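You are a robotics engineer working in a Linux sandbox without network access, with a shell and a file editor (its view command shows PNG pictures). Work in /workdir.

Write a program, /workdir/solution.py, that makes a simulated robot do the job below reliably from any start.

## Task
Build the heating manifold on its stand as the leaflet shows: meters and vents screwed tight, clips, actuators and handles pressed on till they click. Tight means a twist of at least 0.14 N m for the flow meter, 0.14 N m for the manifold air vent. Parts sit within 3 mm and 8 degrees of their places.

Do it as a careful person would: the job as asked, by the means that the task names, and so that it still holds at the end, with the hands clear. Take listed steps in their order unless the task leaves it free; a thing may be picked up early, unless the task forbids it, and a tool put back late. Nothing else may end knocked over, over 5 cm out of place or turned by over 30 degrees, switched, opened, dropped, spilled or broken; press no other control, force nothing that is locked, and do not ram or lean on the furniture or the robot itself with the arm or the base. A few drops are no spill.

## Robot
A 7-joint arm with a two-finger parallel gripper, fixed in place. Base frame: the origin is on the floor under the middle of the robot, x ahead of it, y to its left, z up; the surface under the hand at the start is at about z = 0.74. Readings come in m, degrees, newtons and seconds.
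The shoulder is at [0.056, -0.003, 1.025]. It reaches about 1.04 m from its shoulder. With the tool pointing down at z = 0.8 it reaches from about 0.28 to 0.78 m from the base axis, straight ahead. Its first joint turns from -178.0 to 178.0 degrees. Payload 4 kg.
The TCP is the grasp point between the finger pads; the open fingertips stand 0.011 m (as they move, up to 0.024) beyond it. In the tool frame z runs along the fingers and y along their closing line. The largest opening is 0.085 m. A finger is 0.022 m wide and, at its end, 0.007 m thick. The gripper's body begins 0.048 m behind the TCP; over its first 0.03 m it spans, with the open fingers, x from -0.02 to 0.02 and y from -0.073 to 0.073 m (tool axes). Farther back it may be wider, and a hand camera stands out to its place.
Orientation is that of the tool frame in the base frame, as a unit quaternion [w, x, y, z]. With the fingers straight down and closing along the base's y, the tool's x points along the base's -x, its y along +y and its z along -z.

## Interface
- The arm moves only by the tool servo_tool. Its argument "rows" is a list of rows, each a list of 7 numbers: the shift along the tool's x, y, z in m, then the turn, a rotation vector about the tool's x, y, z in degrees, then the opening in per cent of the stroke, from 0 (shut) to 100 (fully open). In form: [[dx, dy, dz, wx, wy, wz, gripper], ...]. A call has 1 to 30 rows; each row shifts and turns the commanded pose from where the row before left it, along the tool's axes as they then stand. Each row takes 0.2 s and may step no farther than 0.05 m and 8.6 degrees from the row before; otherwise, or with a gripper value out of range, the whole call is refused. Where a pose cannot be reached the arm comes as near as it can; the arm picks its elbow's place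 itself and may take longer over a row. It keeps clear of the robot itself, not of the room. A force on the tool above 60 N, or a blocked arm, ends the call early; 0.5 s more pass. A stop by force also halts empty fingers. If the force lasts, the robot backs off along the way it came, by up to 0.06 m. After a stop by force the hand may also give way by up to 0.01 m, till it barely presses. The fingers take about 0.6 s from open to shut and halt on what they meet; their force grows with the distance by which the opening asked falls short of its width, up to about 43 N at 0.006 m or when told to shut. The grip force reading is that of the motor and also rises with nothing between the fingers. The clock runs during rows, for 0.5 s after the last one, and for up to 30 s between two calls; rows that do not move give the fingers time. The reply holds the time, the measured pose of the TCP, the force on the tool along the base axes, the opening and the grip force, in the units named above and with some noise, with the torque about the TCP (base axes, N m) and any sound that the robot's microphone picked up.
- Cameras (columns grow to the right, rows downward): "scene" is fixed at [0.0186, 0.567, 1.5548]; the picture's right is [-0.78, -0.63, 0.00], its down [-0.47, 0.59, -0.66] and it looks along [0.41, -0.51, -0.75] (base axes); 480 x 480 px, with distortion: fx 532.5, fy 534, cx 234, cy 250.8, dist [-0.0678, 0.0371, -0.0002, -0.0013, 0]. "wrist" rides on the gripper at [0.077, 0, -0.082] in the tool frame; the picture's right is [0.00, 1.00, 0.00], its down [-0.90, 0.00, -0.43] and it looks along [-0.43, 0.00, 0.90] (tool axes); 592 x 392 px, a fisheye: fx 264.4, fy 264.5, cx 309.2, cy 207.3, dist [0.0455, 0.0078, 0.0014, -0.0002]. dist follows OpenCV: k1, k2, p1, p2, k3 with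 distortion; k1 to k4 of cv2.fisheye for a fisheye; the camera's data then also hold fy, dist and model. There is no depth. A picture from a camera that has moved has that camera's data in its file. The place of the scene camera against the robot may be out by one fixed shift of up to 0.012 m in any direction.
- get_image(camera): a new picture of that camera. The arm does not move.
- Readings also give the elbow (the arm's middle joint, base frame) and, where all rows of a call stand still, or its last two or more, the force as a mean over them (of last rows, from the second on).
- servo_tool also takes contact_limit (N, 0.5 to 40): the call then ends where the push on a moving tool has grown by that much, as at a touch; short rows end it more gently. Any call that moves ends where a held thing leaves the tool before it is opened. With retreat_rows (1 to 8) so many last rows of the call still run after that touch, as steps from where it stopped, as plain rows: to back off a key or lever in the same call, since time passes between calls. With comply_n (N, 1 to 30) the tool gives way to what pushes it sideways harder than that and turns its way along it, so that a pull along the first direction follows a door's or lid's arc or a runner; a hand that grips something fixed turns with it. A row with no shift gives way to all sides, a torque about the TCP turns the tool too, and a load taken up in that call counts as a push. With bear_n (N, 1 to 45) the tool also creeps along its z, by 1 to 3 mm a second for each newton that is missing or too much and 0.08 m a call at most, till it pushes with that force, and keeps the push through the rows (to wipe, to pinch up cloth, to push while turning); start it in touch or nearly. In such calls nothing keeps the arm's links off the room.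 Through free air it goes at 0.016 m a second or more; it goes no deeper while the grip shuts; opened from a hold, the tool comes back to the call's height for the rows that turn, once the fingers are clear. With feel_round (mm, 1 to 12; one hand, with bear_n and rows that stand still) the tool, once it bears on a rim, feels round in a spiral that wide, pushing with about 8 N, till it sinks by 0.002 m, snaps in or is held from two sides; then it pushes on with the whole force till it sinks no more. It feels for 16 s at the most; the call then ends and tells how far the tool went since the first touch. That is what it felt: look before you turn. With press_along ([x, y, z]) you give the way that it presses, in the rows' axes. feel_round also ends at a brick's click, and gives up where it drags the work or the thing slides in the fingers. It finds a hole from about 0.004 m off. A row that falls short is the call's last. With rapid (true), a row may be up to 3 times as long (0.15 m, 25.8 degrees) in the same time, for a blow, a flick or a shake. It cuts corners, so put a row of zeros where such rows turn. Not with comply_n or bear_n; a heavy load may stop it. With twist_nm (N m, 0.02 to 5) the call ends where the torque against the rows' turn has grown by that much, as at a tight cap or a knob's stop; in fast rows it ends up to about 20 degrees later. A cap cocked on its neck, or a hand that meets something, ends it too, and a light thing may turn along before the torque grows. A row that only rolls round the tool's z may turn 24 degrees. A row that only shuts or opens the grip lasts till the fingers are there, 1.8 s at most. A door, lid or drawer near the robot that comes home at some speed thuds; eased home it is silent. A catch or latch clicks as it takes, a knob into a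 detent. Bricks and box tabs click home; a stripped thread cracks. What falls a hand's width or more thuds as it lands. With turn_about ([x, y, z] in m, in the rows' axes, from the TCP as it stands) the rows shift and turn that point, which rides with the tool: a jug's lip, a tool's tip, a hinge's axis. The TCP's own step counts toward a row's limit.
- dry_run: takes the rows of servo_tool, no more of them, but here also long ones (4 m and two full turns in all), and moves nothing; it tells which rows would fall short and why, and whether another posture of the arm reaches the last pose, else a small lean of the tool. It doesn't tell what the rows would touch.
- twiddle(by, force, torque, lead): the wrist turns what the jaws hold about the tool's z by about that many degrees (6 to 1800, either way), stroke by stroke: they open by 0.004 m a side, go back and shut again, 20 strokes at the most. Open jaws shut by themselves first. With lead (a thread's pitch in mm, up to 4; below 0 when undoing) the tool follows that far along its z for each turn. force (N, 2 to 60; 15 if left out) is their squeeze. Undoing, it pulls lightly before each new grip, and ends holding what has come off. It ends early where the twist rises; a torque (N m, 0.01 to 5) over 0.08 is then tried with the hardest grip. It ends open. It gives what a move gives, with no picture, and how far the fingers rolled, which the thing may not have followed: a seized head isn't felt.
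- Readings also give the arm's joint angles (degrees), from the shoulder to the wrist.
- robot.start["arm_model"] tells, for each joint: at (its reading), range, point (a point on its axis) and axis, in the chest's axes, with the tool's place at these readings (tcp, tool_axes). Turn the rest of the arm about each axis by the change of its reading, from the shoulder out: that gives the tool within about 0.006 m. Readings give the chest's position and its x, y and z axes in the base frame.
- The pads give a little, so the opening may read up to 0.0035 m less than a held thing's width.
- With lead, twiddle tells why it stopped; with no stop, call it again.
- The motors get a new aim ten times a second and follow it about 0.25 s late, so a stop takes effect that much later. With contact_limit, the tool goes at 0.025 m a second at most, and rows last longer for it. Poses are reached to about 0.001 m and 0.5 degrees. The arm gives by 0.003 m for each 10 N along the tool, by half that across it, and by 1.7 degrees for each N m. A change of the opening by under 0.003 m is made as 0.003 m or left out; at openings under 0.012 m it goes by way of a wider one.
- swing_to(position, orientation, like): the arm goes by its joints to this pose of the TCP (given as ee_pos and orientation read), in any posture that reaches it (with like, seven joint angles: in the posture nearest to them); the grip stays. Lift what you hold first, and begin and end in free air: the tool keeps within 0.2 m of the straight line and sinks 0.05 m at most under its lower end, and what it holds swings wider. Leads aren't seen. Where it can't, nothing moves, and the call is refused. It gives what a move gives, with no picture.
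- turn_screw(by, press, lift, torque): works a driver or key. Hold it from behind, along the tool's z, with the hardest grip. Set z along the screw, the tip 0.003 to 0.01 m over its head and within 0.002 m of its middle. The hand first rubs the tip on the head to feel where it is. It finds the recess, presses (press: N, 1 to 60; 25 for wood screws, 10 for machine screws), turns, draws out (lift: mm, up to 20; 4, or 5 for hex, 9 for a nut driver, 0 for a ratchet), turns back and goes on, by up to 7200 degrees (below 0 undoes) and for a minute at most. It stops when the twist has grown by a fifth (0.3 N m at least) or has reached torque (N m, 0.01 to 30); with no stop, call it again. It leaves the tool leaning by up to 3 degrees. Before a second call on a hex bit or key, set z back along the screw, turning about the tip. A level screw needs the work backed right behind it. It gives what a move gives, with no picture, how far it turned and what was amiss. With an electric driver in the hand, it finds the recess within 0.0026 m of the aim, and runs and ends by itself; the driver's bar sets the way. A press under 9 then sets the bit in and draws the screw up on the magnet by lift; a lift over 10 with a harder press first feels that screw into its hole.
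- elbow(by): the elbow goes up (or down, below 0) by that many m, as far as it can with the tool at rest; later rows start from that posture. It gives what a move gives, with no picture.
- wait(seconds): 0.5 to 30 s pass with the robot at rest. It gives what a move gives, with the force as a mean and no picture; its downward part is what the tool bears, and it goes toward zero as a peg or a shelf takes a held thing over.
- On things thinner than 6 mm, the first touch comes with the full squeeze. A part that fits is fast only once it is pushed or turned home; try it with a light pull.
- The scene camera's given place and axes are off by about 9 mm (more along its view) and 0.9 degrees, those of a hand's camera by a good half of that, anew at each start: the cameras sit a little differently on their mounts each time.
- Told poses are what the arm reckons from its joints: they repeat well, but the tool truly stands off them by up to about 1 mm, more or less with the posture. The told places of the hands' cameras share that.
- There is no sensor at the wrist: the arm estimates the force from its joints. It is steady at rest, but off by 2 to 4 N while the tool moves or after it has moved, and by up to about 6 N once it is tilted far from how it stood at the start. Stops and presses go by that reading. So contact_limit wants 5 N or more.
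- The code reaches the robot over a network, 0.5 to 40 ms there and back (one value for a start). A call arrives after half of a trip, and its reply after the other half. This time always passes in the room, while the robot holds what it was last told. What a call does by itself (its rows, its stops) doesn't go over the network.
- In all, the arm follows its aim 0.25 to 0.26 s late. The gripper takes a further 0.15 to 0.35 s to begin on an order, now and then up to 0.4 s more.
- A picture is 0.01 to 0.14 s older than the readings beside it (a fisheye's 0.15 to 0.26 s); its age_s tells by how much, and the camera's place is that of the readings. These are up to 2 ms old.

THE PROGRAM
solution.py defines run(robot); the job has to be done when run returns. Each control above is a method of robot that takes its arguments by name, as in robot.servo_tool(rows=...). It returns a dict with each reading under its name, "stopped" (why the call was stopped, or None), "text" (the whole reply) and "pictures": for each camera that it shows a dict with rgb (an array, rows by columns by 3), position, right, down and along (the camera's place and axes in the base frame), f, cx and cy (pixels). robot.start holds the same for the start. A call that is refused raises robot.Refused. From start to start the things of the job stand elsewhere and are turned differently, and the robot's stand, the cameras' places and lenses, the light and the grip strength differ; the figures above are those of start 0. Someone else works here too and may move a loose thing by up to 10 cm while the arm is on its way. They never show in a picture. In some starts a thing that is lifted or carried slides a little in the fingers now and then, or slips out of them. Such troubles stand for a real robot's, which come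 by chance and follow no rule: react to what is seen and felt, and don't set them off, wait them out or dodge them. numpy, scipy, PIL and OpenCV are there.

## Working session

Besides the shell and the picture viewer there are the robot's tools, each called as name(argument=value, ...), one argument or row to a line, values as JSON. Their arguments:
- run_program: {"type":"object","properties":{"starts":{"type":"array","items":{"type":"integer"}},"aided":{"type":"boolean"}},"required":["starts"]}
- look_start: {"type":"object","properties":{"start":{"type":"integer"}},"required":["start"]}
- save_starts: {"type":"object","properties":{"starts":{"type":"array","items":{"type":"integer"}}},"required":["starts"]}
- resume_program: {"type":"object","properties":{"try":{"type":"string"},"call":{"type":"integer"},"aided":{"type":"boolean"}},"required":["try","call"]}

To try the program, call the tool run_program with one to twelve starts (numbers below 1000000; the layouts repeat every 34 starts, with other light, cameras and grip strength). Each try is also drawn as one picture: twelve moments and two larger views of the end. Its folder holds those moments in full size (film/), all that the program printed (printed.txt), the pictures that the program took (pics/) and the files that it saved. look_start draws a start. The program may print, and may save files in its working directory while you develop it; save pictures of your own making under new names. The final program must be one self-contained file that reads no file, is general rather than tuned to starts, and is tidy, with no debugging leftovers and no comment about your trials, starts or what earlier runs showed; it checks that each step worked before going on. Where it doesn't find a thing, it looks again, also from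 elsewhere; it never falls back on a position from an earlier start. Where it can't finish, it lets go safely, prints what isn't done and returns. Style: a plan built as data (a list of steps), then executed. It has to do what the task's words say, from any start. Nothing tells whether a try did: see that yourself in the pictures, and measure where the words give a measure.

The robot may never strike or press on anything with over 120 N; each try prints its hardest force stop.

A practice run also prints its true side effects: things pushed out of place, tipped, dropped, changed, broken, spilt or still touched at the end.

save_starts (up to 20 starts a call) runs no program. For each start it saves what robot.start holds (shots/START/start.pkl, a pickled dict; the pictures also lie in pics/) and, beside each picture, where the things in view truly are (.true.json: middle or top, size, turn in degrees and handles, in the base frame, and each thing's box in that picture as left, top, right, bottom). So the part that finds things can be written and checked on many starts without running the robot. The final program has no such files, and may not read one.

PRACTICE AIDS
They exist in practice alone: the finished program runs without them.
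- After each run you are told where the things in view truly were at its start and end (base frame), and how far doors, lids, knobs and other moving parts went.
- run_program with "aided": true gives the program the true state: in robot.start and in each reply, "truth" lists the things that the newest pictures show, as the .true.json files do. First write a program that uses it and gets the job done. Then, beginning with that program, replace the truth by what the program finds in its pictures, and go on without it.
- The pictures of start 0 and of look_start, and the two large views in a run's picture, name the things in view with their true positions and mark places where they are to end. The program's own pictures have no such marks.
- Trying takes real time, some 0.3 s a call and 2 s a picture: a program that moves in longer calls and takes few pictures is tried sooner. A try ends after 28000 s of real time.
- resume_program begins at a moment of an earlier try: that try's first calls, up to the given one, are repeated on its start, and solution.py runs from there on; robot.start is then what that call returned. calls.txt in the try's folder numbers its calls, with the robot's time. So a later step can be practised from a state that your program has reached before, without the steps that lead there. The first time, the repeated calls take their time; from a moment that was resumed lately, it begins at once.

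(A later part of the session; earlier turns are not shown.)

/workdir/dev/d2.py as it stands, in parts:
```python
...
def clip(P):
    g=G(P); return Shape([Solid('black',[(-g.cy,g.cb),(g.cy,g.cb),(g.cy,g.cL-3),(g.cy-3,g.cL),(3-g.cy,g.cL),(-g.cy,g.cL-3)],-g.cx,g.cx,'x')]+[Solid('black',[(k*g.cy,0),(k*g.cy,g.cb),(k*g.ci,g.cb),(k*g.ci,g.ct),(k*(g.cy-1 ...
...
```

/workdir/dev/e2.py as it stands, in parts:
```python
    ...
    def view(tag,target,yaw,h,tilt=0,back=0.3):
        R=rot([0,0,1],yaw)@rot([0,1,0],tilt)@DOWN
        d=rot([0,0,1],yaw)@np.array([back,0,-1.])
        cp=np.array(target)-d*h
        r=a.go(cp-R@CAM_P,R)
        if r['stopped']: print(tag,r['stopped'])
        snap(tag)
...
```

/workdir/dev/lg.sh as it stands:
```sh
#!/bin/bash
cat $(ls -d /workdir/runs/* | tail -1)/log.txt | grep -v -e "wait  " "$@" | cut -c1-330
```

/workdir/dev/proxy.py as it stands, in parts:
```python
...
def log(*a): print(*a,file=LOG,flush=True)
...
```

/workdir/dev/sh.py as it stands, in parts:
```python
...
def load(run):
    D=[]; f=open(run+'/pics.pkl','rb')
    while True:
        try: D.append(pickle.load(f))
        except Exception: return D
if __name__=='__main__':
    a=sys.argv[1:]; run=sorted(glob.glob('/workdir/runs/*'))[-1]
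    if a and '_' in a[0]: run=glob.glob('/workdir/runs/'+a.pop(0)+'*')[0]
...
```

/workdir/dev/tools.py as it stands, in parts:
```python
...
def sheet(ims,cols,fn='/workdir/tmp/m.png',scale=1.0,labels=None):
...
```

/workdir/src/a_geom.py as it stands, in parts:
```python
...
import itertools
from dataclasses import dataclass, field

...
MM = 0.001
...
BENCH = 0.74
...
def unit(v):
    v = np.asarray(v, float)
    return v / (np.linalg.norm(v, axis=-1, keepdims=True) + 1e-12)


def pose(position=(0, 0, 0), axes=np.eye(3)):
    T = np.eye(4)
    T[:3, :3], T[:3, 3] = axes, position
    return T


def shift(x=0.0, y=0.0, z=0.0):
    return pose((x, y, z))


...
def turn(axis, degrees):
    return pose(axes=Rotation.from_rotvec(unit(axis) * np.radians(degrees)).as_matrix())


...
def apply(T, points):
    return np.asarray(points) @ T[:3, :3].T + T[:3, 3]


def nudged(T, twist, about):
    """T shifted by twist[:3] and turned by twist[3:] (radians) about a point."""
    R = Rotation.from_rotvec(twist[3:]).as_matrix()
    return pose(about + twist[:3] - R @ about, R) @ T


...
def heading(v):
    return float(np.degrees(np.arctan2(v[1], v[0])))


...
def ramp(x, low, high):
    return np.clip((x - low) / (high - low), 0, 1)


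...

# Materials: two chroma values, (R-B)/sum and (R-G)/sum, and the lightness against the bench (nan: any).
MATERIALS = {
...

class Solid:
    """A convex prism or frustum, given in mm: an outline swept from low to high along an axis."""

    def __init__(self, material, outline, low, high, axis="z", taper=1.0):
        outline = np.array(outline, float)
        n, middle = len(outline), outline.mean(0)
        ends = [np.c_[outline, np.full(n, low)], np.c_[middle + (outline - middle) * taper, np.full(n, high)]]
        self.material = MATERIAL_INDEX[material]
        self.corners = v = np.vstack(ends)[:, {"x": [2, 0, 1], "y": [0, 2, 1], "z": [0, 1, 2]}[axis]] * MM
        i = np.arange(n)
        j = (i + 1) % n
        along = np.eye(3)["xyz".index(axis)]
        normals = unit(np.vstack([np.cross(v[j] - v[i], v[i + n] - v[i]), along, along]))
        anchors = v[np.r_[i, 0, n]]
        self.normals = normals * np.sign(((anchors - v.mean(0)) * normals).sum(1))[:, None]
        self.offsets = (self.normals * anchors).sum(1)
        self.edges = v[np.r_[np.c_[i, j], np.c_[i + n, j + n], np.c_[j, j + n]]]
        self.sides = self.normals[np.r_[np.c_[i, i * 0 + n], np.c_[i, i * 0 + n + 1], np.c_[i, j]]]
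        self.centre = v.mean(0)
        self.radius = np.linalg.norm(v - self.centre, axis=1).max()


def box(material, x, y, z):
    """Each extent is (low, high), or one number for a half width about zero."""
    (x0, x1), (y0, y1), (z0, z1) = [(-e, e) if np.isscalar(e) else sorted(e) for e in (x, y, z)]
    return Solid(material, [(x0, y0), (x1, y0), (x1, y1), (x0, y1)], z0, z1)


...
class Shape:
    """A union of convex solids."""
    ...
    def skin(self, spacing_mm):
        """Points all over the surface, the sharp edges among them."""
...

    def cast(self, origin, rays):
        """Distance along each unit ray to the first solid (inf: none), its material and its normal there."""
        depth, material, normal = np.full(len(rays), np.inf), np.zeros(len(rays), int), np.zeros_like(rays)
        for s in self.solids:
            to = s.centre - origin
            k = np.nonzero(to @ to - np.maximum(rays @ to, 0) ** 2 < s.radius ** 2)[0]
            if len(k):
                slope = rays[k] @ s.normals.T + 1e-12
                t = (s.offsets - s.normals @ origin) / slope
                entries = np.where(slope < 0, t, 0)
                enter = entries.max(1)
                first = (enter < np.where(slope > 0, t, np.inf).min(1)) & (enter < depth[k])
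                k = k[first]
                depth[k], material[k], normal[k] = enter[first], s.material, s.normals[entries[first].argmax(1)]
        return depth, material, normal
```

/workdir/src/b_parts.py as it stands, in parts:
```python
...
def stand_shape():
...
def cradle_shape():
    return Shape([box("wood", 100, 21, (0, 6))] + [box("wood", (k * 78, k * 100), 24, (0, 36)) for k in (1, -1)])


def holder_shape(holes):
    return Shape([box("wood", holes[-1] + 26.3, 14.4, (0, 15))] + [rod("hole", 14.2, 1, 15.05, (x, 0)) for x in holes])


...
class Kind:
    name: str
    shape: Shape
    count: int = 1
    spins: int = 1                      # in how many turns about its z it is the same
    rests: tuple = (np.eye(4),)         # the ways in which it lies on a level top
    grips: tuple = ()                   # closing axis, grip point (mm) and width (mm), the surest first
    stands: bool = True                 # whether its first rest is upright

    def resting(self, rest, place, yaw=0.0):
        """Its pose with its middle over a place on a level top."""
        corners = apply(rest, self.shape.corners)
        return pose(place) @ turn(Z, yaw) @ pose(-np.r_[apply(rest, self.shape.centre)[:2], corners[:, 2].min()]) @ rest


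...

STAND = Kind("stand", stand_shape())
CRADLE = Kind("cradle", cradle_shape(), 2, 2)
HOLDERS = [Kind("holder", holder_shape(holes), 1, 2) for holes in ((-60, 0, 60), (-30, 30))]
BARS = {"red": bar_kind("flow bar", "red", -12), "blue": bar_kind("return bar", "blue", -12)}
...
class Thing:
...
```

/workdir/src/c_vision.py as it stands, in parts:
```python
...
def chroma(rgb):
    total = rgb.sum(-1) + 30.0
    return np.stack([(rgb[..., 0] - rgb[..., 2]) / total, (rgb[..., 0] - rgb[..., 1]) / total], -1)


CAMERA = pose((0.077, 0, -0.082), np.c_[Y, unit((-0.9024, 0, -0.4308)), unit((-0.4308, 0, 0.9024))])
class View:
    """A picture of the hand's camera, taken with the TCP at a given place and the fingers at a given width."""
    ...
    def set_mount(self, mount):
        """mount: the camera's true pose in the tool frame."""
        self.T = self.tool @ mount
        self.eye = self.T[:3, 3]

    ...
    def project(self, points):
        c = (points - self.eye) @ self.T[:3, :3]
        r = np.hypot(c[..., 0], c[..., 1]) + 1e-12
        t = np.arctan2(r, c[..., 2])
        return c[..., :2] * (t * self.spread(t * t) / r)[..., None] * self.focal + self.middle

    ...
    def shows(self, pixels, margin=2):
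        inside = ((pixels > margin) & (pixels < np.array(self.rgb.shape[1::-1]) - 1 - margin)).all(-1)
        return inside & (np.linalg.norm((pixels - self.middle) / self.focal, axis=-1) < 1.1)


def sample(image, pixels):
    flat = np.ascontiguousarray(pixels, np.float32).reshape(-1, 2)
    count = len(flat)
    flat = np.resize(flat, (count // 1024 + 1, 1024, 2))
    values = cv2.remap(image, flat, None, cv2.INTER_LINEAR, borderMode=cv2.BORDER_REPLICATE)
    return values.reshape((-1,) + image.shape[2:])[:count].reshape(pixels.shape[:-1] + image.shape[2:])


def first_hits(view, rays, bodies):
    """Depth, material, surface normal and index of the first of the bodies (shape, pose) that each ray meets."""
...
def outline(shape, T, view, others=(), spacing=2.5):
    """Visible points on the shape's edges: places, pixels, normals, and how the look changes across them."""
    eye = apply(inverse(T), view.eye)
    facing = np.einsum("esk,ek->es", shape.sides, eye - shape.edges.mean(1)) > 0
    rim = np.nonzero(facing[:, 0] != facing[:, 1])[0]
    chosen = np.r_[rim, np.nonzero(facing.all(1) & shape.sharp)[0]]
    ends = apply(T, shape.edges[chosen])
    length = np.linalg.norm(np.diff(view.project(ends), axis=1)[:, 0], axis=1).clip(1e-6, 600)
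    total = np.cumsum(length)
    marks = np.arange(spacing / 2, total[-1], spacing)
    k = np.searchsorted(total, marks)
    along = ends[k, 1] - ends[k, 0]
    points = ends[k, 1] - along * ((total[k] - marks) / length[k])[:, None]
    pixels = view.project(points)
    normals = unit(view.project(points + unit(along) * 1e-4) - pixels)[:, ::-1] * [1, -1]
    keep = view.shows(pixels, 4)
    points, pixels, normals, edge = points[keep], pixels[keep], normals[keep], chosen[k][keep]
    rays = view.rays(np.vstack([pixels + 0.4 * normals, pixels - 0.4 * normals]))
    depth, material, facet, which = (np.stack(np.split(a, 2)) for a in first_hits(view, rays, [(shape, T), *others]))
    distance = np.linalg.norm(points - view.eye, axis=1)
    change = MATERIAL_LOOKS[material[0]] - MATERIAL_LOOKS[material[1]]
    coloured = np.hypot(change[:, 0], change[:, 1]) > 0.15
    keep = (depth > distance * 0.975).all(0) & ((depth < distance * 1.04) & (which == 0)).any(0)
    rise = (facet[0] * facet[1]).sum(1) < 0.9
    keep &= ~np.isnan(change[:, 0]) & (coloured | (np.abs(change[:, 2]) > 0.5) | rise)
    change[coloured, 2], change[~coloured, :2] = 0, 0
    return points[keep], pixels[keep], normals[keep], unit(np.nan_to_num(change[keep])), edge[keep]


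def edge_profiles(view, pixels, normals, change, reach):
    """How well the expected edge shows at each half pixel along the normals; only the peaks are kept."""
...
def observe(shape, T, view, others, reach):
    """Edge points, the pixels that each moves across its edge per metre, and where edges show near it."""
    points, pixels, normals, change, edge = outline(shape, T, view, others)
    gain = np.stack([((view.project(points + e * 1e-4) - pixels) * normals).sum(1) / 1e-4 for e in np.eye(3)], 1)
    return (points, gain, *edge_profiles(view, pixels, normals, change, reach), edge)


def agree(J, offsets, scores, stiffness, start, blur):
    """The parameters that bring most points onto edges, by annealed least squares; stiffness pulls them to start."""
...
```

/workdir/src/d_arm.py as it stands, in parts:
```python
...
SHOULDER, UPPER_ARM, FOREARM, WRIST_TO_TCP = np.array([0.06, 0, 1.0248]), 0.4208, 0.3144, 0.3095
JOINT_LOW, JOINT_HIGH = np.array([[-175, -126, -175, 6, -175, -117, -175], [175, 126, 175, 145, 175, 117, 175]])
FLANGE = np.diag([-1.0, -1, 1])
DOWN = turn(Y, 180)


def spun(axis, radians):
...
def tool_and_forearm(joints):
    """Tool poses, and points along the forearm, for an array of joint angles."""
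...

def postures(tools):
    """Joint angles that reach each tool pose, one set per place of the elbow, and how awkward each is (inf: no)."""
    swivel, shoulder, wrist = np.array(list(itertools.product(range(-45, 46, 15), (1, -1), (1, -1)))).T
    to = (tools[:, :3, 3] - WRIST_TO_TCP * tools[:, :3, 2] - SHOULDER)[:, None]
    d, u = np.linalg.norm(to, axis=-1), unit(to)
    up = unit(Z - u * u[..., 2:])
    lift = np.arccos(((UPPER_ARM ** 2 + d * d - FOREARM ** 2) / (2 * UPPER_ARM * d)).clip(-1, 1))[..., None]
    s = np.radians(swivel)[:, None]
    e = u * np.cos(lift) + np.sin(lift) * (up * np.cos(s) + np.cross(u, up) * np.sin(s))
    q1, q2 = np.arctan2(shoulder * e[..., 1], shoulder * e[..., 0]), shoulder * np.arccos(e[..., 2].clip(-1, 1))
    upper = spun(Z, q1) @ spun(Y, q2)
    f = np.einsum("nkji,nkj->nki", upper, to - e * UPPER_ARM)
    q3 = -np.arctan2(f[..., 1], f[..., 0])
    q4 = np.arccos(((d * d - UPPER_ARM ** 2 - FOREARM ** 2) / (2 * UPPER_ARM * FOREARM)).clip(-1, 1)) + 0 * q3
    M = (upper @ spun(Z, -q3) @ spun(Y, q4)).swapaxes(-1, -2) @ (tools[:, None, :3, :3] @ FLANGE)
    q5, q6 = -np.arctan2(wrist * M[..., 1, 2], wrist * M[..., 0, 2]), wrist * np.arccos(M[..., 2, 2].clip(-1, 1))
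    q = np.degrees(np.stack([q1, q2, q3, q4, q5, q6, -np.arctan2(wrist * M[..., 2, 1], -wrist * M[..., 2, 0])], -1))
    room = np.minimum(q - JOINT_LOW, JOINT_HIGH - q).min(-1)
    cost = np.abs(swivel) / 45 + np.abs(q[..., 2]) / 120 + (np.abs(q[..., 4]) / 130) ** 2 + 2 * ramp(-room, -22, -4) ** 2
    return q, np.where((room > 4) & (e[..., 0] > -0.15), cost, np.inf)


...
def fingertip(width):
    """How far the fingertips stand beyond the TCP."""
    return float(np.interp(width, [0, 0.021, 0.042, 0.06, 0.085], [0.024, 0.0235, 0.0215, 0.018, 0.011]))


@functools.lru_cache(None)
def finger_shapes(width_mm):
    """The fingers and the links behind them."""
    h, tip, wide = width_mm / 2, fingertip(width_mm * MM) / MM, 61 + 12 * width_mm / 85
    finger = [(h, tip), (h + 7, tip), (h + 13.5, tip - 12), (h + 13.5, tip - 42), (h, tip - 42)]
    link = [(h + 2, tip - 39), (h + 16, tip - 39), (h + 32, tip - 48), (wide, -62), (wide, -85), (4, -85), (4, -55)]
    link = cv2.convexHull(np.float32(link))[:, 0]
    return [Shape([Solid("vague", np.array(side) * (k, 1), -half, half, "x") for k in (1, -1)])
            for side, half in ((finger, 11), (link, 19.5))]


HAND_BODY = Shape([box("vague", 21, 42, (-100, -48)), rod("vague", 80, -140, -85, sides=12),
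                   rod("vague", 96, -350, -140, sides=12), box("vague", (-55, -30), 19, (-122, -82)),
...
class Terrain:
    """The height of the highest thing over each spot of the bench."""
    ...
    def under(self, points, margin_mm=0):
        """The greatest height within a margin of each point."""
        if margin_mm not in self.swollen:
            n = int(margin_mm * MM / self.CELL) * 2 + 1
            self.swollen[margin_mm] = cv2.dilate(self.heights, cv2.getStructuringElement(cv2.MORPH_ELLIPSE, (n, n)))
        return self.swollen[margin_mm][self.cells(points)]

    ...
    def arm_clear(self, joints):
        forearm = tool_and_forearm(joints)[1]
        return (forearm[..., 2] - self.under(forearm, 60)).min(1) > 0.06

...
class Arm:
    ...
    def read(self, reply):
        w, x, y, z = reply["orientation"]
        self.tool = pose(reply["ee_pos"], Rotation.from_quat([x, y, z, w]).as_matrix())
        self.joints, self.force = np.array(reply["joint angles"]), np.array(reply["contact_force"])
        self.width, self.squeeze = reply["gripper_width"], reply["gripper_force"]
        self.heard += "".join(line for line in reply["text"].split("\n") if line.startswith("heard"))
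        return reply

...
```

```bash
cd /workdir && dev/lg.sh
```

```text
ok [60. 19.  1. 75. -0. 77.  1.]
92 0.6  | q1=92 q2=23 ok [90. 24. -2. 83 | q1=124 q2=31 NO it found no way | q1=59 q2=31 ok [ 61.  32. -52.
98 0.6  | q1=98 q2=23 NO it found no way | q1=130 q2=31 NO it found no way | q1=65 q2=31 ok [ 67.  33. -53.
104 0.6  | q1=104 q2=23 NO it found no way | q1=136 q2=31 NO it found no way | q1=71 q2=31 ok [ 72.  33. -53.
112 0.6  | q1=112 q2=23 NO it found no way | q1=144 q2=31 NO it found no way | q1=79 q2=31 ok [ 80.  33. -54.
122 0.6  | q1=121 q2=23 NO it found no way | q1=154 q2=31 NO it found no way | q1=89 q2=31 ok [ 90.  33. -55.
92 0.62  | q1=91 q2=48 ok [91. 48. -1. 55 | q1=106 q2=52 ok [106.  50.  34. | q1=77 q2=52 ok [ 78.  53. -36.
98 0.62  | q1=97 q2=48 ok [97. 48. -2. 55 | q1=112 q2=52 NO it found no way | q1=83 q2=52 ok [ 84.  53. -37.
104 0.62  | q1=103 q2=48 ok [103.  48.  -1. | q1=118 q2=52 NO it found no way | q1=89 q2=52 ok [ 90.  53. -37.
112 0.62  | q1=111 q2=48 ok [111.  48.  -1. | q1=126 q2=52 NO it found no way | q1=97 q2=52 ok [ 98.  53. -36.
122 0.62  | q1=121 q2=48 NO it found no way | q1=136 q2=52 NO it found no way | q1=107 q2=52 ok [108.  53. -37.
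92 0.4  | q1=92 q2=7 ok [ 90.   8.  -2. | q1=152 q2=22 NO it found no way | q1=31 q2=22 ok [ 36.  23. -76.
98 0.4  | q1=98 q2=7 NO it found no way | q1=158 q2=22 NO it found no way | q1=37 q2=22 ok [ 41.  23. -77.
104 0.4  | q1=104 q2=7 NO it found no way | q1=164 q2=22 NO it found no way | q1=43 q2=22 ok [ 47.  23. -77.
112 0.4  | q1=112 q2=7 NO it found no way | q1=172 q2=22 NO it found no way | q1=51 q2=22 ok [ 55.  23. -77.
122 0.4  | q1=122 q2=7 NO it found no way | q1=-177 q2=22 NO it found no way | q1=61 q2=22 NO it found no way
ok [-60.  18.   0.  75.  -0.  77.   0.]
-92 0.6  | q1=-91 q2=23 ok [-91.  24.   2. | q1=-59 q2=31 ok [-58.  30.  55. | q1=-124 q2=31 ok [-122.   32.  -
-98 0.6  | q1=-97 q2=23 ok [-98.  24.   1. | q1=-65 q2=31 ok [-65.  30.  54. | q1=-130 q2=31 ok [-128.   32.  -
-104 0.6  | q1=-103 q2=23 ok [-103.   24.    | q1=-71 q2=31 ok [-70.  31.  56. | q1=-136 q2=31 ok [-134.   31.  -
-112 0.6  | q1=-111 q2=23 ok [-111.   24.    | q1=-79 q2=31 ok [-79.  30.  54. | q1=-144 q2=31 ok [-142.   31.  -
-122 0.6  | q1=-121 q2=23 ok [-120.   23.    | q1=-89 q2=31 ok [-89.  30.  54. | q1=-154 q2=31 ok [-152.   31.  -
-92 0.62  | q1=-91 q2=48 ok [-92.  48.   1. | q1=-77 q2=52 ok [-77.  51.  38. | q1=-106 q2=52 ok [-105.   52.  -
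-98 0.62  | q1=-97 q2=48 ok [-98.  48.   1. | q1=-83 q2=52 ok [-84.  51.  36. | q1=-112 q2=52 ok [-111.   52.  -
-104 0.62  | q1=-103 q2=48 ok [-103.   48.    | q1=-89 q2=52 ok [-89.  51.  36. | q1=-118 q2=52 ok [-119.   54.  -
-112 0.62  | q1=-111 q2=48 ok [-112.   48.    | q1=-97 q2=52 ok [-98.  51.  36. | q1=-126 q2=52 ok [-125.   52.  -
-122 0.62  | q1=-121 q2=48 ok [-121.   48.    | q1=-107 q2=52 ok [-107.   51.    | q1=-136 q2=52 ok [-135.   52.  -
-92 0.4  | q1=-91 q2=7 ok [-88.   7.   4. | q1=-31 q2=22 ok [-29.  19.  82. | q1=-152 q2=22 ok [-148.   22.  -
-98 0.4  | q1=-97 q2=7 ok [-92.   7.   7. | q1=-37 q2=22 ok [-34.  19.  83. | q1=-158 q2=22 ok [-155.   22.  -
-104 0.4  | q1=-103 q2=7 ok [-101.    7.    | q1=-43 q2=22 ok [-40.  19.  83. | q1=-164 q2=22 ok [-160.   22.  -
-112 0.4  | q1=-111 q2=7 ok [-107.    7.    | q1=-51 q2=22 ok [-48.  19.  83. | q1=-172 q2=22 ok [-168.   22.  -
-122 0.4  | q1=-121 q2=7 ok [-119.    7.    | q1=-61 q2=22 ok [-58.  19.  84. | q1=177 q2=22 NO it found no way
```

```bash
cd /workdir && python3 - <<'E'
from dev.lib import *
def lookout(azimuth, reach, lean, height):
    return pose(SHOULDER * [1, 1, 0]) @ turn(Z, azimuth) @ shift(reach, 0, height) @ turn(Y, -lean) @ turn(X, 180)
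Q=[];OK=[]
for l in open('runs/022_start29/log.txt'):
    if '|' not in l: continue
    p=l.split('|'); az,r=map(float,p[0].split()); lean,h={.6:(25,1.04),.62:(0,.92),.4:(10,1.02)}[r]
    q,c=postures(lookout(az,r,lean,h)[None])
    for k,s in zip((12,4,20),p[1:]):
        if abs(q[0,k,0])<175: Q.append(q[0,k]); OK.append('ok' in s)
Q=np.array(Q);OK=np.array(OK); T,F=tool_and_forearm(Q)
U=SHOULDER+(F[:,:1]-SHOULDER)*np.linspace(0,1,12)[:,None]
best=[]
for px in np.arange(-.3,.05,.01):
  for py in np.arange(0,.35,.01):
    du=np.linalg.norm(U[...,:2]-[px,py],axis=-1).min(1); df=np.linalg.norm(F[...,:2]-[px,py],axis=-1).min(1)
    ru,rf=du[OK].min(),df[OK].min()
    best.append((((du>=ru)&(df>=rf)&~OK).sum(),round(px,2),round(py,2),round(ru,3),round(rf,3)))
for b in sorted(best)[:12]: print(b)
ims=[pickle.load(open(f'shots/{s}/start.pkl','rb'))['pictures']['scene']['rgb'] for s in (4,33,29)]
sheet(ims,3)
E
```

```text
(np.int64(0), np.float64(-0.12), np.float64(0.14), np.float64(0.114), np.float64(0.162))
(np.int64(0), np.float64(-0.11), np.float64(0.13), np.float64(0.11), np.float64(0.151))
(np.int64(0), np.float64(-0.11), np.float64(0.14), np.float64(0.105), np.float64(0.16))
(np.int64(0), np.float64(-0.11), np.float64(0.15), np.float64(0.101), np.float64(0.151))
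(np.int64(0), np.float64(-0.1), np.float64(0.13), np.float64(0.1), np.float64(0.151))
(np.int64(0), np.float64(-0.1), np.float64(0.14), np.float64(0.096), np.float64(0.155))
(np.int64(0), np.float64(-0.1), np.float64(0.15), np.float64(0.092), np.float64(0.148))
(np.int64(0), np.float64(-0.1), np.float64(0.16), np.float64(0.089), np.float64(0.138))
(np.int64(0), np.float64(-0.09), np.float64(0.12), np.float64(0.094), np.float64(0.141))
(np.int64(0), np.float64(-0.09), np.float64(0.13), np.float64(0.091), np.float64(0.145))
(np.int64(0), np.float64(-0.09), np.float64(0.14), np.float64(0.088), np.float64(0.145))
(np.int64(0), np.float64(-0.09), np.float64(0.15), np.float64(0.083), np.float64(0.144))
```

View /workdir/tmp/m.png

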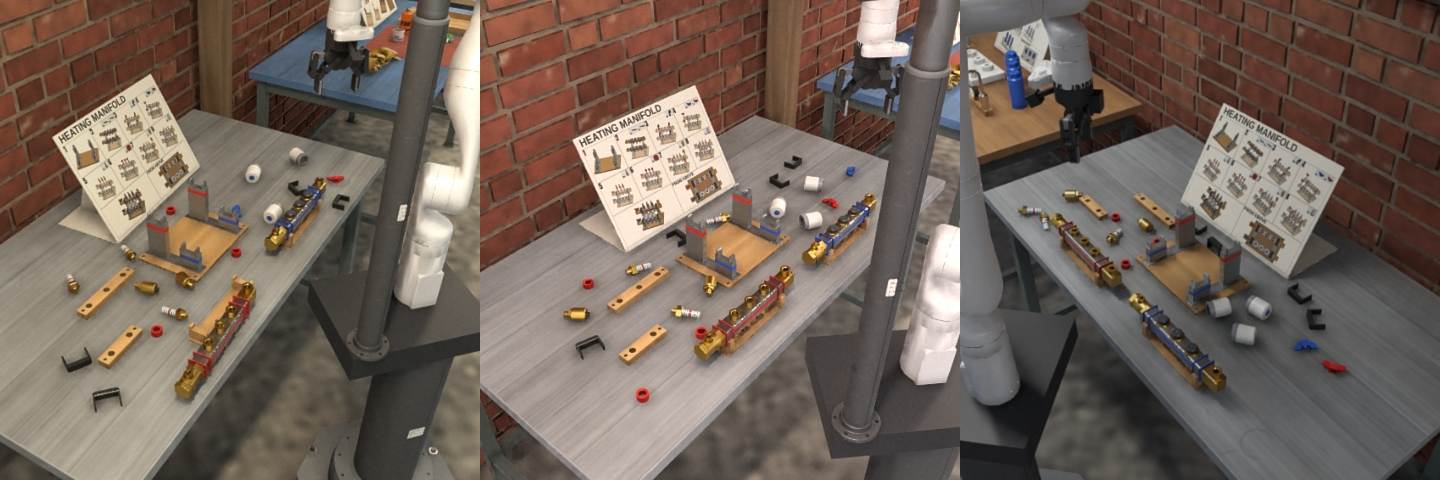

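```bash
cd /workdir && python3 - <<'E'
import re
p='src/d_arm.py'; s=open(p).read()
s=s.replace('''FLANGE = np.diag([-1.0, -1, 1])
DOWN = turn(Y, 180)
''','''FLANGE = np.diag([-1.0, -1, 1])
MAST = np.array([-0.11, 0.14])
DOWN = turn(X, 180)
''')
s=s.replace('''def postures(tools):''','''def clear_of_mast(forearm):
    return np.linalg.norm(forearm[..., :2] - MAST, axis=-1).min(-1) > 0.172


def postures(tools):''')
s=s.replace('''    return q, np.where((room > 4) & (e[..., 0] > -0.15), cost, np.inf)''','''    forearm = SHOULDER + np.linspace(e * UPPER_ARM, to, 5, axis=-2)
    return q, np.where((room > 4) & (e[..., 0] > -0.15) & clear_of_mast(forearm), cost, np.inf)''')
s=s.replace('''        return (forearm[..., 2] - self.under(forearm, 60)).min(1) > 0.06''','''        return ((forearm[..., 2] - self.under(forearm, 60)).min(1) > 0.06) & clear_of_mast(forearm)''')
open(p,'w').write(s)

p='src/a_geom.py'; s=open(p).read()
s=s.replace('from dataclasses import dataclass, field','from dataclasses import dataclass')
old=s[s.index('# Materials: two chroma'):s.index('class Solid')]
new='''# How a material looks against the bench: two chroma values, (R-B)/sum and (R-G)/sum, and the log of its lightness;
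# then the spread of its saturation, of its hue and of its lightness.
MATERIALS = {
    "bench": (0, 0, -0.05, 0.014, 0.010, 0.15), "steel": (0.01, 0, -0.1, 0.04, 0.015, 0.45),
    "white": (0.01, 0, 0.5, 0.02, 0.012, 0.25), "grey": (0, 0, -0.3, 0.02, 0.012, 0.35),
    "black": (0, 0, -0.9, 0.02, 0.014, 0.4), "red": (0.46, 0.44, -0.4, 0.14, 0.03, 0.35),
    "blue": (-0.39, -0.11, -0.3, 0.12, 0.03, 0.35), "wood": (0.25, 0.12, 0, 0.04, 0.012, 0.3),
    "brass": (0.33, 0.11, -0.2, 0.08, 0.02, 0.5), "hole": (0.25, 0.1, -1, 0.1, 0.03, 0.5), "vague": (np.nan,) * 6,
}
MATERIAL_INDEX = {name: i for i, name in enumerate(MATERIALS)}
MATERIAL_LOOKS = np.array(list(MATERIALS.values()))
VAGUE = MATERIAL_INDEX["vague"]


'''
s=s.replace(old,new)
s=s.replace('''    def cast(self, origin, rays):''','''    @functools.cached_property
    def facets(self):
        """Points spread evenly over the surface, each with its normal and its material."""
        rng, found = np.random.default_rng(0), []
        for way in unit(np.array([v for v in itertools.product((-1, 0, 1), repeat=3) if any(v)])):
            origin = self.centre + way * self.radius * 30
            across = np.linalg.svd(way[None])[2][1:]
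            rays = unit(self.centre + rng.uniform(-1, 1, (600, 2)) @ across * self.radius - origin)
            depth, material, normal = self.cast(origin, rays)
            k = np.isfinite(depth) & (material != VAGUE)
            found.append(np.c_[origin + rays[k] * depth[k, None], normal[k], material[k]])
        found = rng.permutation(np.vstack(found))[:6000]
        chosen, far = [], np.full(len(found), np.inf)
        for _ in range(int(150 + 1500 * self.radius)):
            chosen.append(found[far.argmax()])
            far = np.minimum(far, np.linalg.norm((found - chosen[-1])[:, :6] * np.repeat([1, 2 * MM], 3), axis=1))
        chosen = np.array(chosen, np.float32)
        return chosen[:, :3], chosen[:, 3:6], chosen[:, 6].astype(int)

    def cast(self, origin, rays):''')
open(p,'w').write(s)
E
cat > dev/data.py <<'E'
import sys; sys.path.insert(0,'/workdir')
from dev.lib import *
from dev.sh import load
SURV={0:'020_start0',**{s:'021_start%d'%s for s in (5,6,9,15,21,23,26,29,32)}}
def views_of(s,mount=None):
    return [View(d['pic'],d['p'],d['w'],CAMERA if mount is None else mount) for d in load('/workdir/runs/'+SURV[s])]
def truth(s): return json.load(open(f'/workdir/shots/{s%34}/pics/000_scene.true.json'))['things']
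def overlay(v,bodies,zoom=2,others=(),crop=True,size=None):
    im=cv2.resize(np.clip(v.rgb,0,255).astype(np.uint8),None,fx=zoom,fy=zoom,interpolation=cv2.INTER_CUBIC); allp=[]
    for k,(sh,T) in enumerate(bodies):
        p,uv,nn,ch,e=outline(sh,T,v,[b for j,b in enumerate(bodies) if j!=k]+list(others))
        if len(p)==0: continue
        off,sc=edge_profiles(v,uv,nn,ch,3); sup=(sc*np.exp(-0.5*(off/0.9)**2)).max(1)
        for q,s in zip((uv+0.5)*zoom-0.5,sup): cv2.circle(im,tuple(np.round(q).astype(int)),1 if zoom>2 else 0,(0,255,0) if s>0.3 else (255,0,255),-1)
        allp.append((uv+.5)*zoom)
    if crop and allp:
        a=np.vstack(allp); lo=np.maximum(a.min(0)-15,0).astype(int); hi=(a.max(0)+15).astype(int); im=im[lo[1]:hi[1],lo[0]:hi[0]]
    if size: f=size/max(im.shape[:2]); im=cv2.resize(im,None,fx=f,fy=f,interpolation=cv2.INTER_AREA if f<1 else cv2.INTER_LINEAR)
    return im
E
grep -n "MATERIAL_LOOKS" src/*.py
```

```text
src/a_geom.py:82:MATERIAL_LOOKS = np.array(list(MATERIALS.values()))
src/c_vision.py:99:    change = MATERIAL_LOOKS[material[0]] - MATERIAL_LOOKS[material[1]]
```

```bash
cd /workdir && python3 - <<'E'
p='src/c_vision.py'; s=open(p).read()
s=s.replace('''    change = MATERIAL_LOOKS[material[0]] - MATERIAL_LOOKS[material[1]]
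    coloured''','''    looks = MATERIAL_LOOKS[material]
    change = (looks[0] - looks[1])[:, :3]
    change[:, 2] *= np.abs(change[:, 2]) > np.hypot(*looks[..., 5])
    coloured''')
s=s.replace("(coloured | (np.abs(change[:, 2]) > 0.5) | rise)","(coloured | (change[:, 2] != 0) | rise)")
open(p,'w').write(s)
E
cat > src/f_find.py <<'E'


# ---------------------------------------------------------------- finding things by their colours

def tones(rgb, bare):
    """Chroma and log lightness of each pixel against the bench around it; bare marks where bench is expected."""
    small, bare = cv2.resize(rgb, None, fx=0.25, fy=0.25, interpolation=cv2.INTER_AREA), bare[2::4, 2::4]
    plain = bare & (np.linalg.norm(chroma(small), axis=-1) < 0.13) & (small.mean(-1) > 25)
    if plain.sum() < 50:
        plain = small.mean(-1) > 25
    for limit in (0.06, 0.03):
        grey = np.median(small[plain], 0)
        plain &= np.linalg.norm(chroma(small * grey.mean() / grey), axis=-1) < limit
    light, level = np.log(small.mean(-1) + 6), np.log(grey.mean() + 6)
    for spread in (0.35, 0.2, 0.15):
        weight = np.float32(plain * np.exp(-0.5 * ((light - level) / spread) ** 2))
        total, mass = (cv2.GaussianBlur(np.float32(a), (0, 0), 9) for a in (weight * light, weight))
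        level = (total + 0.01 * np.log(grey.mean() + 6)) / (mass + 0.01)
    level = cv2.resize(np.float32(level), rgb.shape[1::-1])
    rgb = cv2.GaussianBlur(rgb, (0, 0), 0.6) * (grey.mean() / grey)
    return chroma(rgb * (110 / np.exp(level))[..., None]), np.log(rgb.mean(-1) + 6) - level


def likenesses(colour, light):
    """The log likelihood of each pixel for each material; a vague one is as good as the best."""
    found = []
    for a, b, lightness, *spread in MATERIAL_LOOKS[:VAGUE].tolist():
        along = np.float32(unit((a, b)) if abs(a) > 0.1 else unit((1, 0.5)))
        off = colour - np.float32([a, b])
        d2 = (off @ along / spread[0]) ** 2 + (off @ np.float32([-along[1], along[0]]) / spread[1]) ** 2
        d2 += ((light - lightness) / spread[2]) ** 2
        found.append(np.log((1 + d2 / 5) ** -4 / np.float32(np.prod(spread)) + 8))
    return np.stack(found + [np.max(found, 0)], -1)


class Study:
    """A view, with the likeness of each pixel to each material and with what the known things account for."""

    def __init__(self, view, bodies):
        self.view = view
        rows, columns = view.rgb.shape[:2]
        pixels = np.stack(np.meshgrid(np.arange(columns), np.arange(rows)), -1)
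        self.rays = view.rays(pixels[::2, ::2].reshape(-1, 2) + 0.5)
        self.size = rows // 2, columns // 2
        self.usable = view.shows(pixels) & (view.rgb.max(-1) > 0)
        self.depth = np.where(self.rays[:, 2] < -0.2, (BENCH - 5 * MM - view.eye[2]) / self.rays[:, 2].clip(None, -0.2), 2.0)
        self.material = np.where(self.rays[:, 2] < -0.2, 0, VAGUE)
        self.likeness = None
        self.account_for([*bodies, *((shape, view.tool) for shape in hand_in_view(round(view.width / MM)))])

    def account_for(self, bodies):
        depth, material, _, _ = first_hits(self.view, self.rays, bodies)
        self.material, self.depth = np.where(depth < self.depth, material, self.material), np.minimum(depth, self.depth)
        expected = self.material.reshape(self.size).repeat(2, 0).repeat(2, 1)
        if self.likeness is None:
            self.likeness = likenesses(*tones(self.view.rgb, self.usable & (expected == 0)))
        self.known = np.zeros(expected.shape, np.float32)
        for m in np.unique(self.material):
            np.maximum(self.known, self.likeness[..., m] * cv2.dilate(np.uint8(expected == m), np.ones((3, 3))), out=self.known)

    def gain(self, points, material):
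        """How much better than the known things a material at each point accounts for its pixel, and if it shows."""
        pixels = self.view.project(points)
        x, y = ((pixels[..., k] + 0.5).astype(int).clip(0, self.known.shape[1 - k] - 1) for k in (0, 1))
        to = points - np.float32(self.view.eye)
        shown = self.usable[y, x] & (np.einsum("...k,...k", to, to) < (self.depth.reshape(self.size)[y // 2, x // 2] + 6 * MM) ** 2)
        return (self.likeness[y, x, material] - self.known[y, x]).clip(-3, 3) * shown, shown

    def clarity(self, points):
        """How well points are seen from here: 1 at an easy distance and angle, falling to 0."""
        to = self.view.eye - points
        distance = np.linalg.norm(to, axis=-1)
        return np.minimum(0.35 / distance, 1) ** 2 * ramp(to[..., 2] / distance, 0.25, 0.6) * self.gain(points, 0)[1]


def evidence(shape, poses, studies):
    """For each pose, the gain summed over all that shows of the shape, and the share of the shape that shows."""
    points, normals, material = shape.facets
    R = np.float32(poses[:, :3, :3])
    placed = points @ R.swapaxes(1, 2) + np.float32(poses[:, None, :3, 3])
    total, seen = np.zeros(len(poses)), np.zeros(len(poses))
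    for study in studies:
        toward = np.float32(unit(study.view.eye - placed.mean(1)))
        facing = np.maximum(np.einsum("nk,nkj->nj", toward, R) @ normals.T, 0) * 4 / len(points)
        gain, shown = study.gain(placed, material)
        total, seen = total + (gain * facing).sum(1), seen + (shown * facing).sum(1)
    return total, seen


def clearest(studies, shape, centre, most):
    probes = centre + np.array([(0, 0, 1), (1, 0, 0.5), (-1, 0, 0.5), (0, 1, 0.5), (0, -1, 0.5)]) * min(shape.radius, 0.1) * [0.6, 0.6, 0.3]
    clarity = np.array([study.clarity(probes).mean() for study in studies])
    return [studies[i] for i in np.argsort(-clarity)[:most] if clarity[i] > 0.2 * clarity.max()]


def likely_places(shape, studies, grid):
    """Points of a grid on the bench at which the shape's materials show and are not accounted for, the likeliest first."""
    share = np.bincount(shape.facets[2], minlength=VAGUE) * [name not in ("steel", "grey") for name in MATERIALS][:VAGUE]
    points, total, mass = np.float32(grid + Z * min(shape.radius / 2, 0.03)), 0, 0.3
    for study in studies:
        clarity = study.clarity(points)
        total = total + clarity * sum(study.gain(points, m)[0].clip(0) * np.sqrt(share[m] / share.max()) for m in np.nonzero(share)[0])
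        mass = mass + clarity
    cell = np.linalg.norm(grid[0, 1] - grid[0, 0])
    heat = cv2.GaussianBlur(np.float32(total / mass), (0, 0), shape.radius / 3 / cell)
    while heat.max() > 0.08:
        place = grid[np.unravel_index(heat.argmax(), heat.shape)]
        yield place
        heat[np.linalg.norm(grid - place, axis=-1) < shape.radius * 0.9] = 0


def dropped(shape, poses, ground):
    """The poses, let down or lifted till the shape rests on the ground."""
    points = shape.skin(max(6, round(shape.radius / 8 / MM))) @ poses[:, :3, :3].swapaxes(1, 2) + poses[:, None, :3, 3]
    poses = poses.copy()
    poses[:, 2, 3] -= (points[..., 2] - ground.under(points)).min(1)
    return poses


def search(kind, place, studies, ground):
    """Poses near a place that fit the colours in the pictures, the best first."""
    rng, shape = np.random.default_rng(0), kind.shape
    reach = min(shape.radius * 0.5, 0.05)

    def shaken(poses, count, way, yaw, tilt):
        poses = poses.repeat(count, 0)
        keep = (np.arange(len(poses)) % count > 0)[:, None]
        R = Rotation.from_rotvec(keep * rng.normal(0, (tilt, tilt, yaw), (len(poses), 3)), degrees=True).as_matrix()
        centres = poses[:, :3, :3] @ shape.centre + poses[:, :3, 3] + keep * rng.normal(0, way, (len(poses), 3))
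        poses[:, :3, :3] = R @ poses[:, :3, :3]
        poses[:, :3, 3] = centres - poses[:, :3, :3] @ shape.centre
        return dropped(shape, poses, ground)

    starts = np.array([kind.resting(rest, place, yaw) for rest in kind.rests for yaw in range(0, 360, 15)])
    poses, count = shaken(starts, 24, reach * 0.6, 5, 0), 24
    for keep, scale in ((32, 1), (16, 0.7), (10, 0.5), (6, 0.3), (4, 0.2), (3, 0)):
        score = evidence(shape, poses, studies)[0].reshape(-1, count)
        best = np.argsort(-score.max(1))[:keep]
        poses, count = poses[best * count + score[best].argmax(1)], 400 // keep
        if scale:
            poses = shaken(poses, count, reach * 0.3 * scale, 8 * scale, kind.leans * scale)
    return poses
E
python3 - <<'E'
p='/workdir/src/b_parts.py'; s=open(p).read()
s=s.replace('''    stands: bool = True                 # whether its first rest is upright
''','''    stands: bool = True                 # whether its first rest is upright
    leans: float = 4                    # by about how many degrees it may be off a rest
''')
s=s.replace('STAND = Kind("stand", stand_shape())','STAND = Kind("stand", stand_shape(), leans=0)')
s=s.replace('cradle_shape(), 2, 2)','cradle_shape(), 2, 2, leans=0)').replace('holder_shape(holes), 1, 2)','holder_shape(holes), 1, 2, leans=0)')
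open(p,'w').write(s)
p='/workdir/src/d_arm.py'; s=open(p).read()
s=s.replace('''HAND_BODY = ''','''@functools.lru_cache(None)
def hand_in_view(width_mm):
    """All that the hand may hide from its camera."""
    h = width_mm / 2
    gaps = [box("vague", 24, (k * max(h - 9, 0), k * (h + 22)), (-70, fingertip(width_mm * MM) / MM - 33)) for k in (1, -1)]
    return [*finger_shapes(width_mm), Shape(gaps + [box("vague", 25, 76, (-90, -42))])]


HAND_BODY = ''')
open(p,'w').write(s)
E
cat > dev/t1.py <<'E'
from dev.data import *
s=int(sys.argv[1]); V=views_of(s); t=time.time(); S=[Study(v,[]) for v in V[:5]]; print(time.time()-t)
pal=np.array([(128,128,128),(100,160,160),(255,255,255),(60,90,60),(0,0,0),(255,0,0),(0,0,255),(200,140,80),(255,255,0),(90,40,0),(255,0,255)],np.uint8)
ims=[]
for st in S[1:4]:
    im=pal[st.likeness[...,:VAGUE].argmax(-1)]; ex=st.material.reshape(st.size).repeat(2,0).repeat(2,1); im[(ex==VAGUE)|~st.usable]//=2
    ims+=[st.view.rgb.astype(np.uint8),im]
sheet(ims,2,scale=1.2)
E
python3 -m dev.t1 0
```

```text
0.566925048828125
```

View /workdir/tmp/m.png

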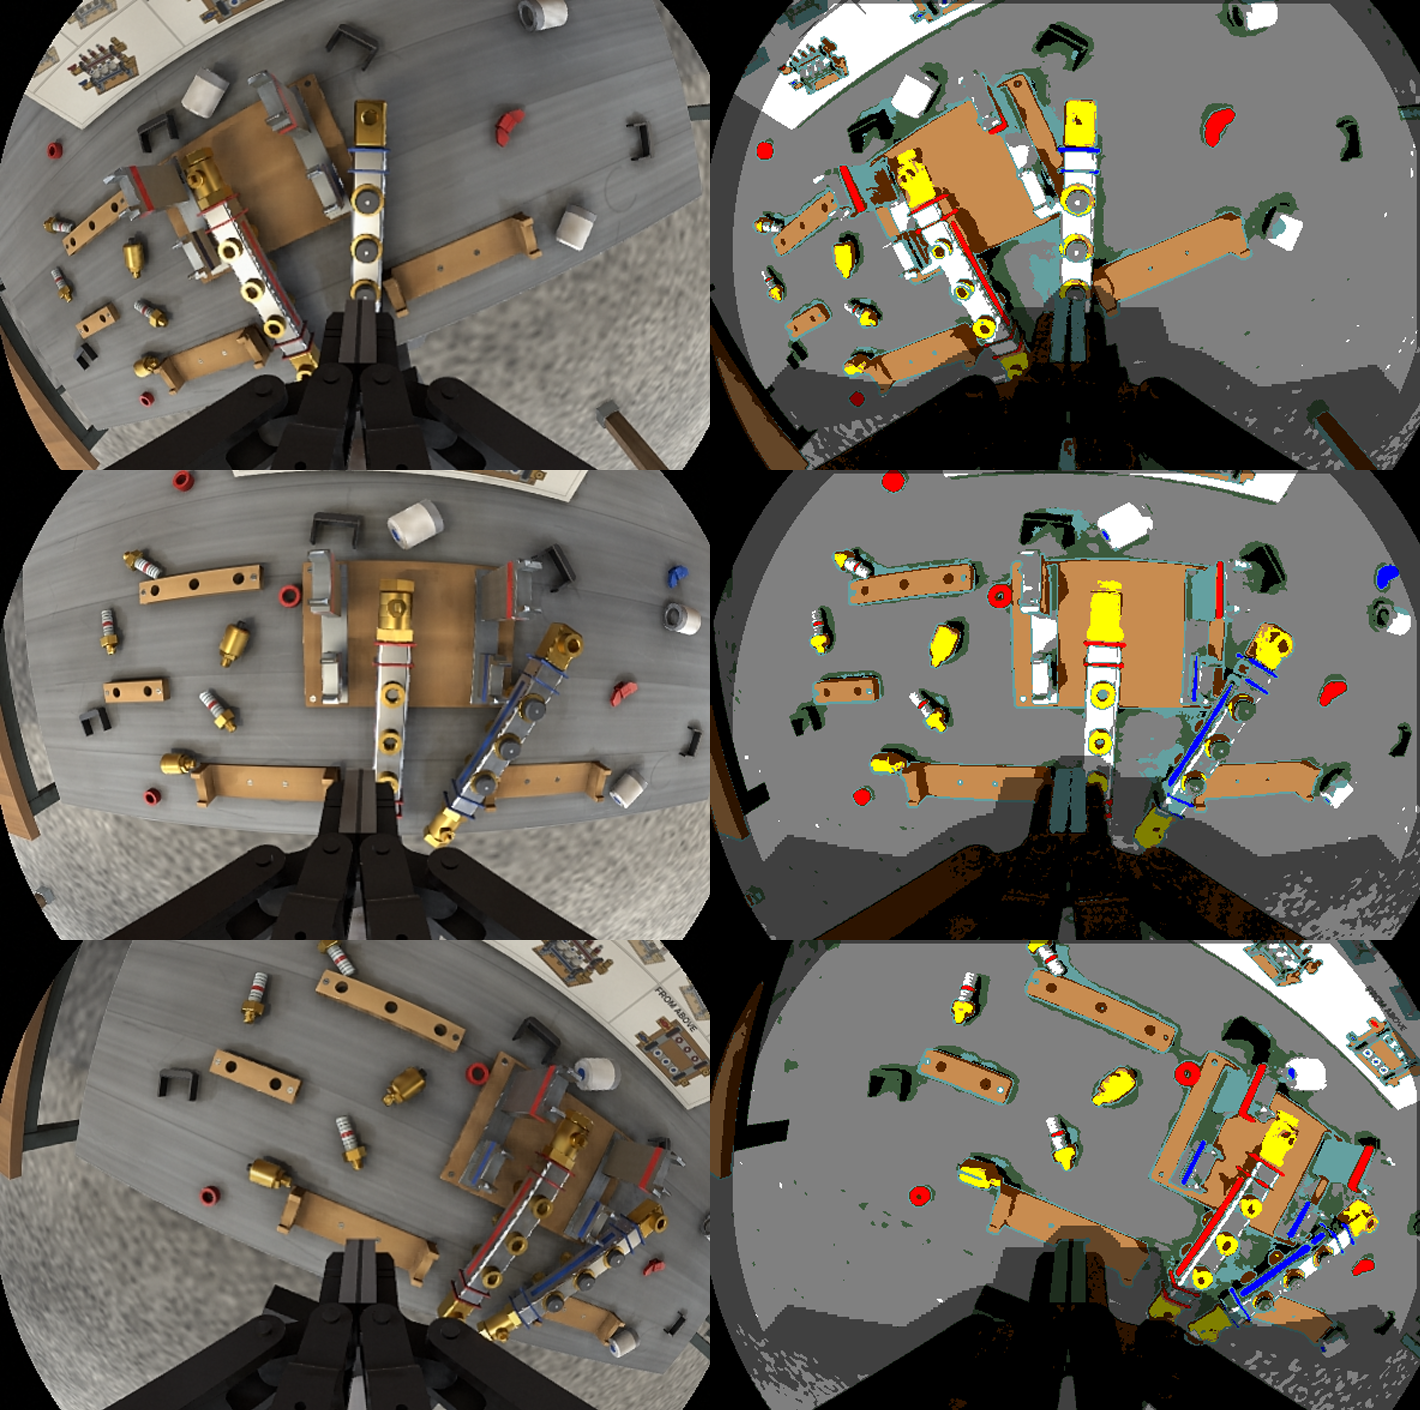

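```bash
cd /workdir && python3 - <<'E'
p='/workdir/src/d_arm.py'; s=open(p).read()
old=s[s.index('@functools.lru_cache(None)\ndef hand_in_view'):s.index('HAND_BODY = ')]
s=s.replace(old,'''@functools.lru_cache(None)
def hand_in_view(width_mm):
    """All that the hand may hide from its camera."""
    h, tip = width_mm / 2, fingertip(width_mm * MM) / MM
    pads = [box("vague", 13, (k * (h - 1), k * (h + 13)), (tip - 45, tip + 1)) for k in (1, -1)]
    return [*finger_shapes(width_mm), Shape(pads + [box("vague", 21, 44, (-90, -44))])]


''')
open(p,'w').write(s)
p='/workdir/src/c_vision.py'; s=open(p).read()
s+='''

def calibrate(things, views, mount):
    """Fit the camera's pose on the hand, together with the poses of things on the bench, to the edges in the views."""
    sigma = np.r_[[8 * MM] * 3, [0.015] * 3, np.tile([0.02, 0.02, 1e-4, 1e-3, 1e-3, 0.1], len(things))]
    gone = np.zeros(len(sigma))
    for reach in (10, 8, 5, 3, 3):
        found = []
        for (k, thing), view in itertools.product(enumerate(things), views):
            others = [(shape, view.tool) for shape in hand_in_view(round(view.width / MM))]
            points, gain, offsets, scores, _ = observe(*thing.body, view, others, reach)
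            J = np.zeros((len(points), len(sigma)))
            J[:, :6] = -np.c_[gain @ view.T[:3, :3], np.cross(points - view.eye, gain) @ view.T[:3, :3]]
            J[:, 6 + 6 * k:12 + 6 * k] = np.c_[gain, np.cross(points - thing.T[:3, 3], gain)]
            found.append((J, offsets, scores))
        x, support = agree(*(np.concatenate(a) for a in zip(*found)), 20 / sigma ** 2, -gone, reach / 2)
        mount, gone = mount @ nudged(np.eye(4), x[:6], np.zeros(3)), gone + x
        for k, thing in enumerate(things):
            thing.T = nudged(thing.T, x[6 + 6 * k:12 + 6 * k], thing.T[:3, 3])
        for view in views:
            view.set_mount(mount)
    return mount, float(support.mean())
'''
open(p,'w').write(s)
E
cat > dev/t2.py <<'E'
from dev.data import *
def grid_of(T,x,y,step):
    g=np.stack(np.meshgrid(np.arange(*x,step),np.arange(*y,step),[0],indexing='ij'),-1)[:,:,0]; return apply(T,g)
out={}; ims=[]
for s in SURV:
    V=views_of(s); t=time.time(); S=[Study(v,[]) for v in V[:7]]; ground=Terrain([])
    g=grid_of(shift(z=BENCH),(0.1,0.8),(-.6,.6),0.008); C=[]
    for place in itertools.islice(likely_places(STAND.shape,S,g),3):
        st=clearest(S,STAND.shape,place,3); P=search(STAND,place,st,ground); e,seen=evidence(STAND.shape,P,st); C.append((e[0]/len(st),seen[0]/len(st),P[0]))
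    C.sort(key=lambda c:-c[0]); th=Thing(STAND,C[0][2]); p0=th.T[:3,3].copy()
    vs=[st.view for st in clearest([Study(v,[]) for v in V],STAND.shape,th.centre,9)]
    m,q=calibrate([th],vs,CAMERA); out[s]=(th.T,m)
    print(s,[round(c[0],2) for c in C],'q %.2f'%q,th.T[:3,3]*1000,round(heading(th.T[:3,0]),2),'d',(th.T[:3,3]-p0)*1000,'mount',m[:3,3]*1000,Rotation.from_matrix(CAMERA[:3,:3].T@m[:3,:3]).as_rotvec(degrees=True),round(time.time()-t,1))
    g=grid_of(th.T,(-.75,.75),(-.33,.6),0.003).transpose(1,0,2)[::-1]; acc=0; W=1e-6
    for v in V:
        v.set_mount(m); st=Study(v,[]); w=st.clarity(np.float32(g))[...,None]**6; acc=acc+w*sample(v.rgb,v.project(g)); W=W+w
    im=np.uint8(acc/W); im[200,:]=(0,255,0); im[:,250]=(0,255,0); ims.append(im)
pickle.dump(out,open('tmp/stands.pkl','wb')); sheet(ims,3,labels=list(SURV))
E
python3 -m dev.t2
```

```text
0 [np.float64(1.88), np.float64(0.28), np.float64(-0.15)] q 0.49 [524.53 -48.12 740.  ] -89.77 d [ 5.39 -1.84 -0.  ] mount [ 79.5    3.03 -81.64] [ 0.27 -0.04 -0.31] 3.1
5 [np.float64(2.23), np.float64(2.16), np.float64(1.13)] q 0.44 [474.89 200.45 740.  ] 89.97 d [ 0.69  2.34 -0.  ] mount [ 77.26  -1.54 -83.44] [ 0.18 -0.05  0.14] 3.1
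6 [np.float64(1.73), np.float64(0.99), np.float64(-0.27)] q 0.52 [524.75 -97.84 740.  ] -89.79 d [ 2.21 -4.51 -0.  ] mount [ 77.15   1.53 -88.1 ] [ 0.27  0.25 -0.13] 2.9
9 [np.float64(1.55), np.float64(0.25), np.float64(-0.46)] q 0.46 [524.28  50.91 740.  ] -89.93 d [ 0.75 -0.19 -0.  ] mount [ 79.44  -0.86 -82.81] [-0.38  0.25  0.16] 2.9
15 [np.float64(2.43), np.float64(1.94), np.float64(1.34)] q 0.64 [474.29 300.49 740.  ] -89.89 d [-4.91 -1.55  0.  ] mount [ 73.35  -0.1  -75.9 ] [-0.2  -0.   -0.04] 2.5
21 [np.float64(2.66), np.float64(2.44), np.float64(1.55)] q 0.64 [476.22 406.45 740.  ] -45.0 d [ 0.37  2.37 -0.  ] mount [ 77.69  -0.34 -85.75] [ 0.   -0.25 -0.02] 2.5
23 [np.float64(2.27), np.float64(0.13), np.float64(-0.91)] q 0.58 [525.01   4.36 740.  ] -89.48 d [ 4.92  0.48 -0.  ] mount [ 83.22   0.65 -86.95] [-0.13 -0.05 -0.05] 2.8
26 [np.float64(2.46), np.float64(1.56), np.float64(-1.02)] q 0.63 [ 474.54 -100.43  740.  ] -90.03 d [-7.13  2.2   0.  ] mount [ 69.32  -0.72 -75.56] [-0.18 -0.09  0.03] 2.8
29 [np.float64(2.12), np.float64(1.74), np.float64(0.97)] q 0.41 [406.68 406.17 740.  ] 134.93 d [-1.99  6.08 -0.  ] mount [ 80.73  -0.44 -88.23] [ 0.04 -0.28  0.05] 2.4
32 [np.float64(2.03), np.float64(-0.77), np.float64(-1.47)] q 0.33 [523.34 -52.11 740.  ] 89.61 d [ 3.67 -1.5  -0.  ] mount [ 81.28  -0.41 -92.86] [0.35 0.38 0.12] 2.9
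```

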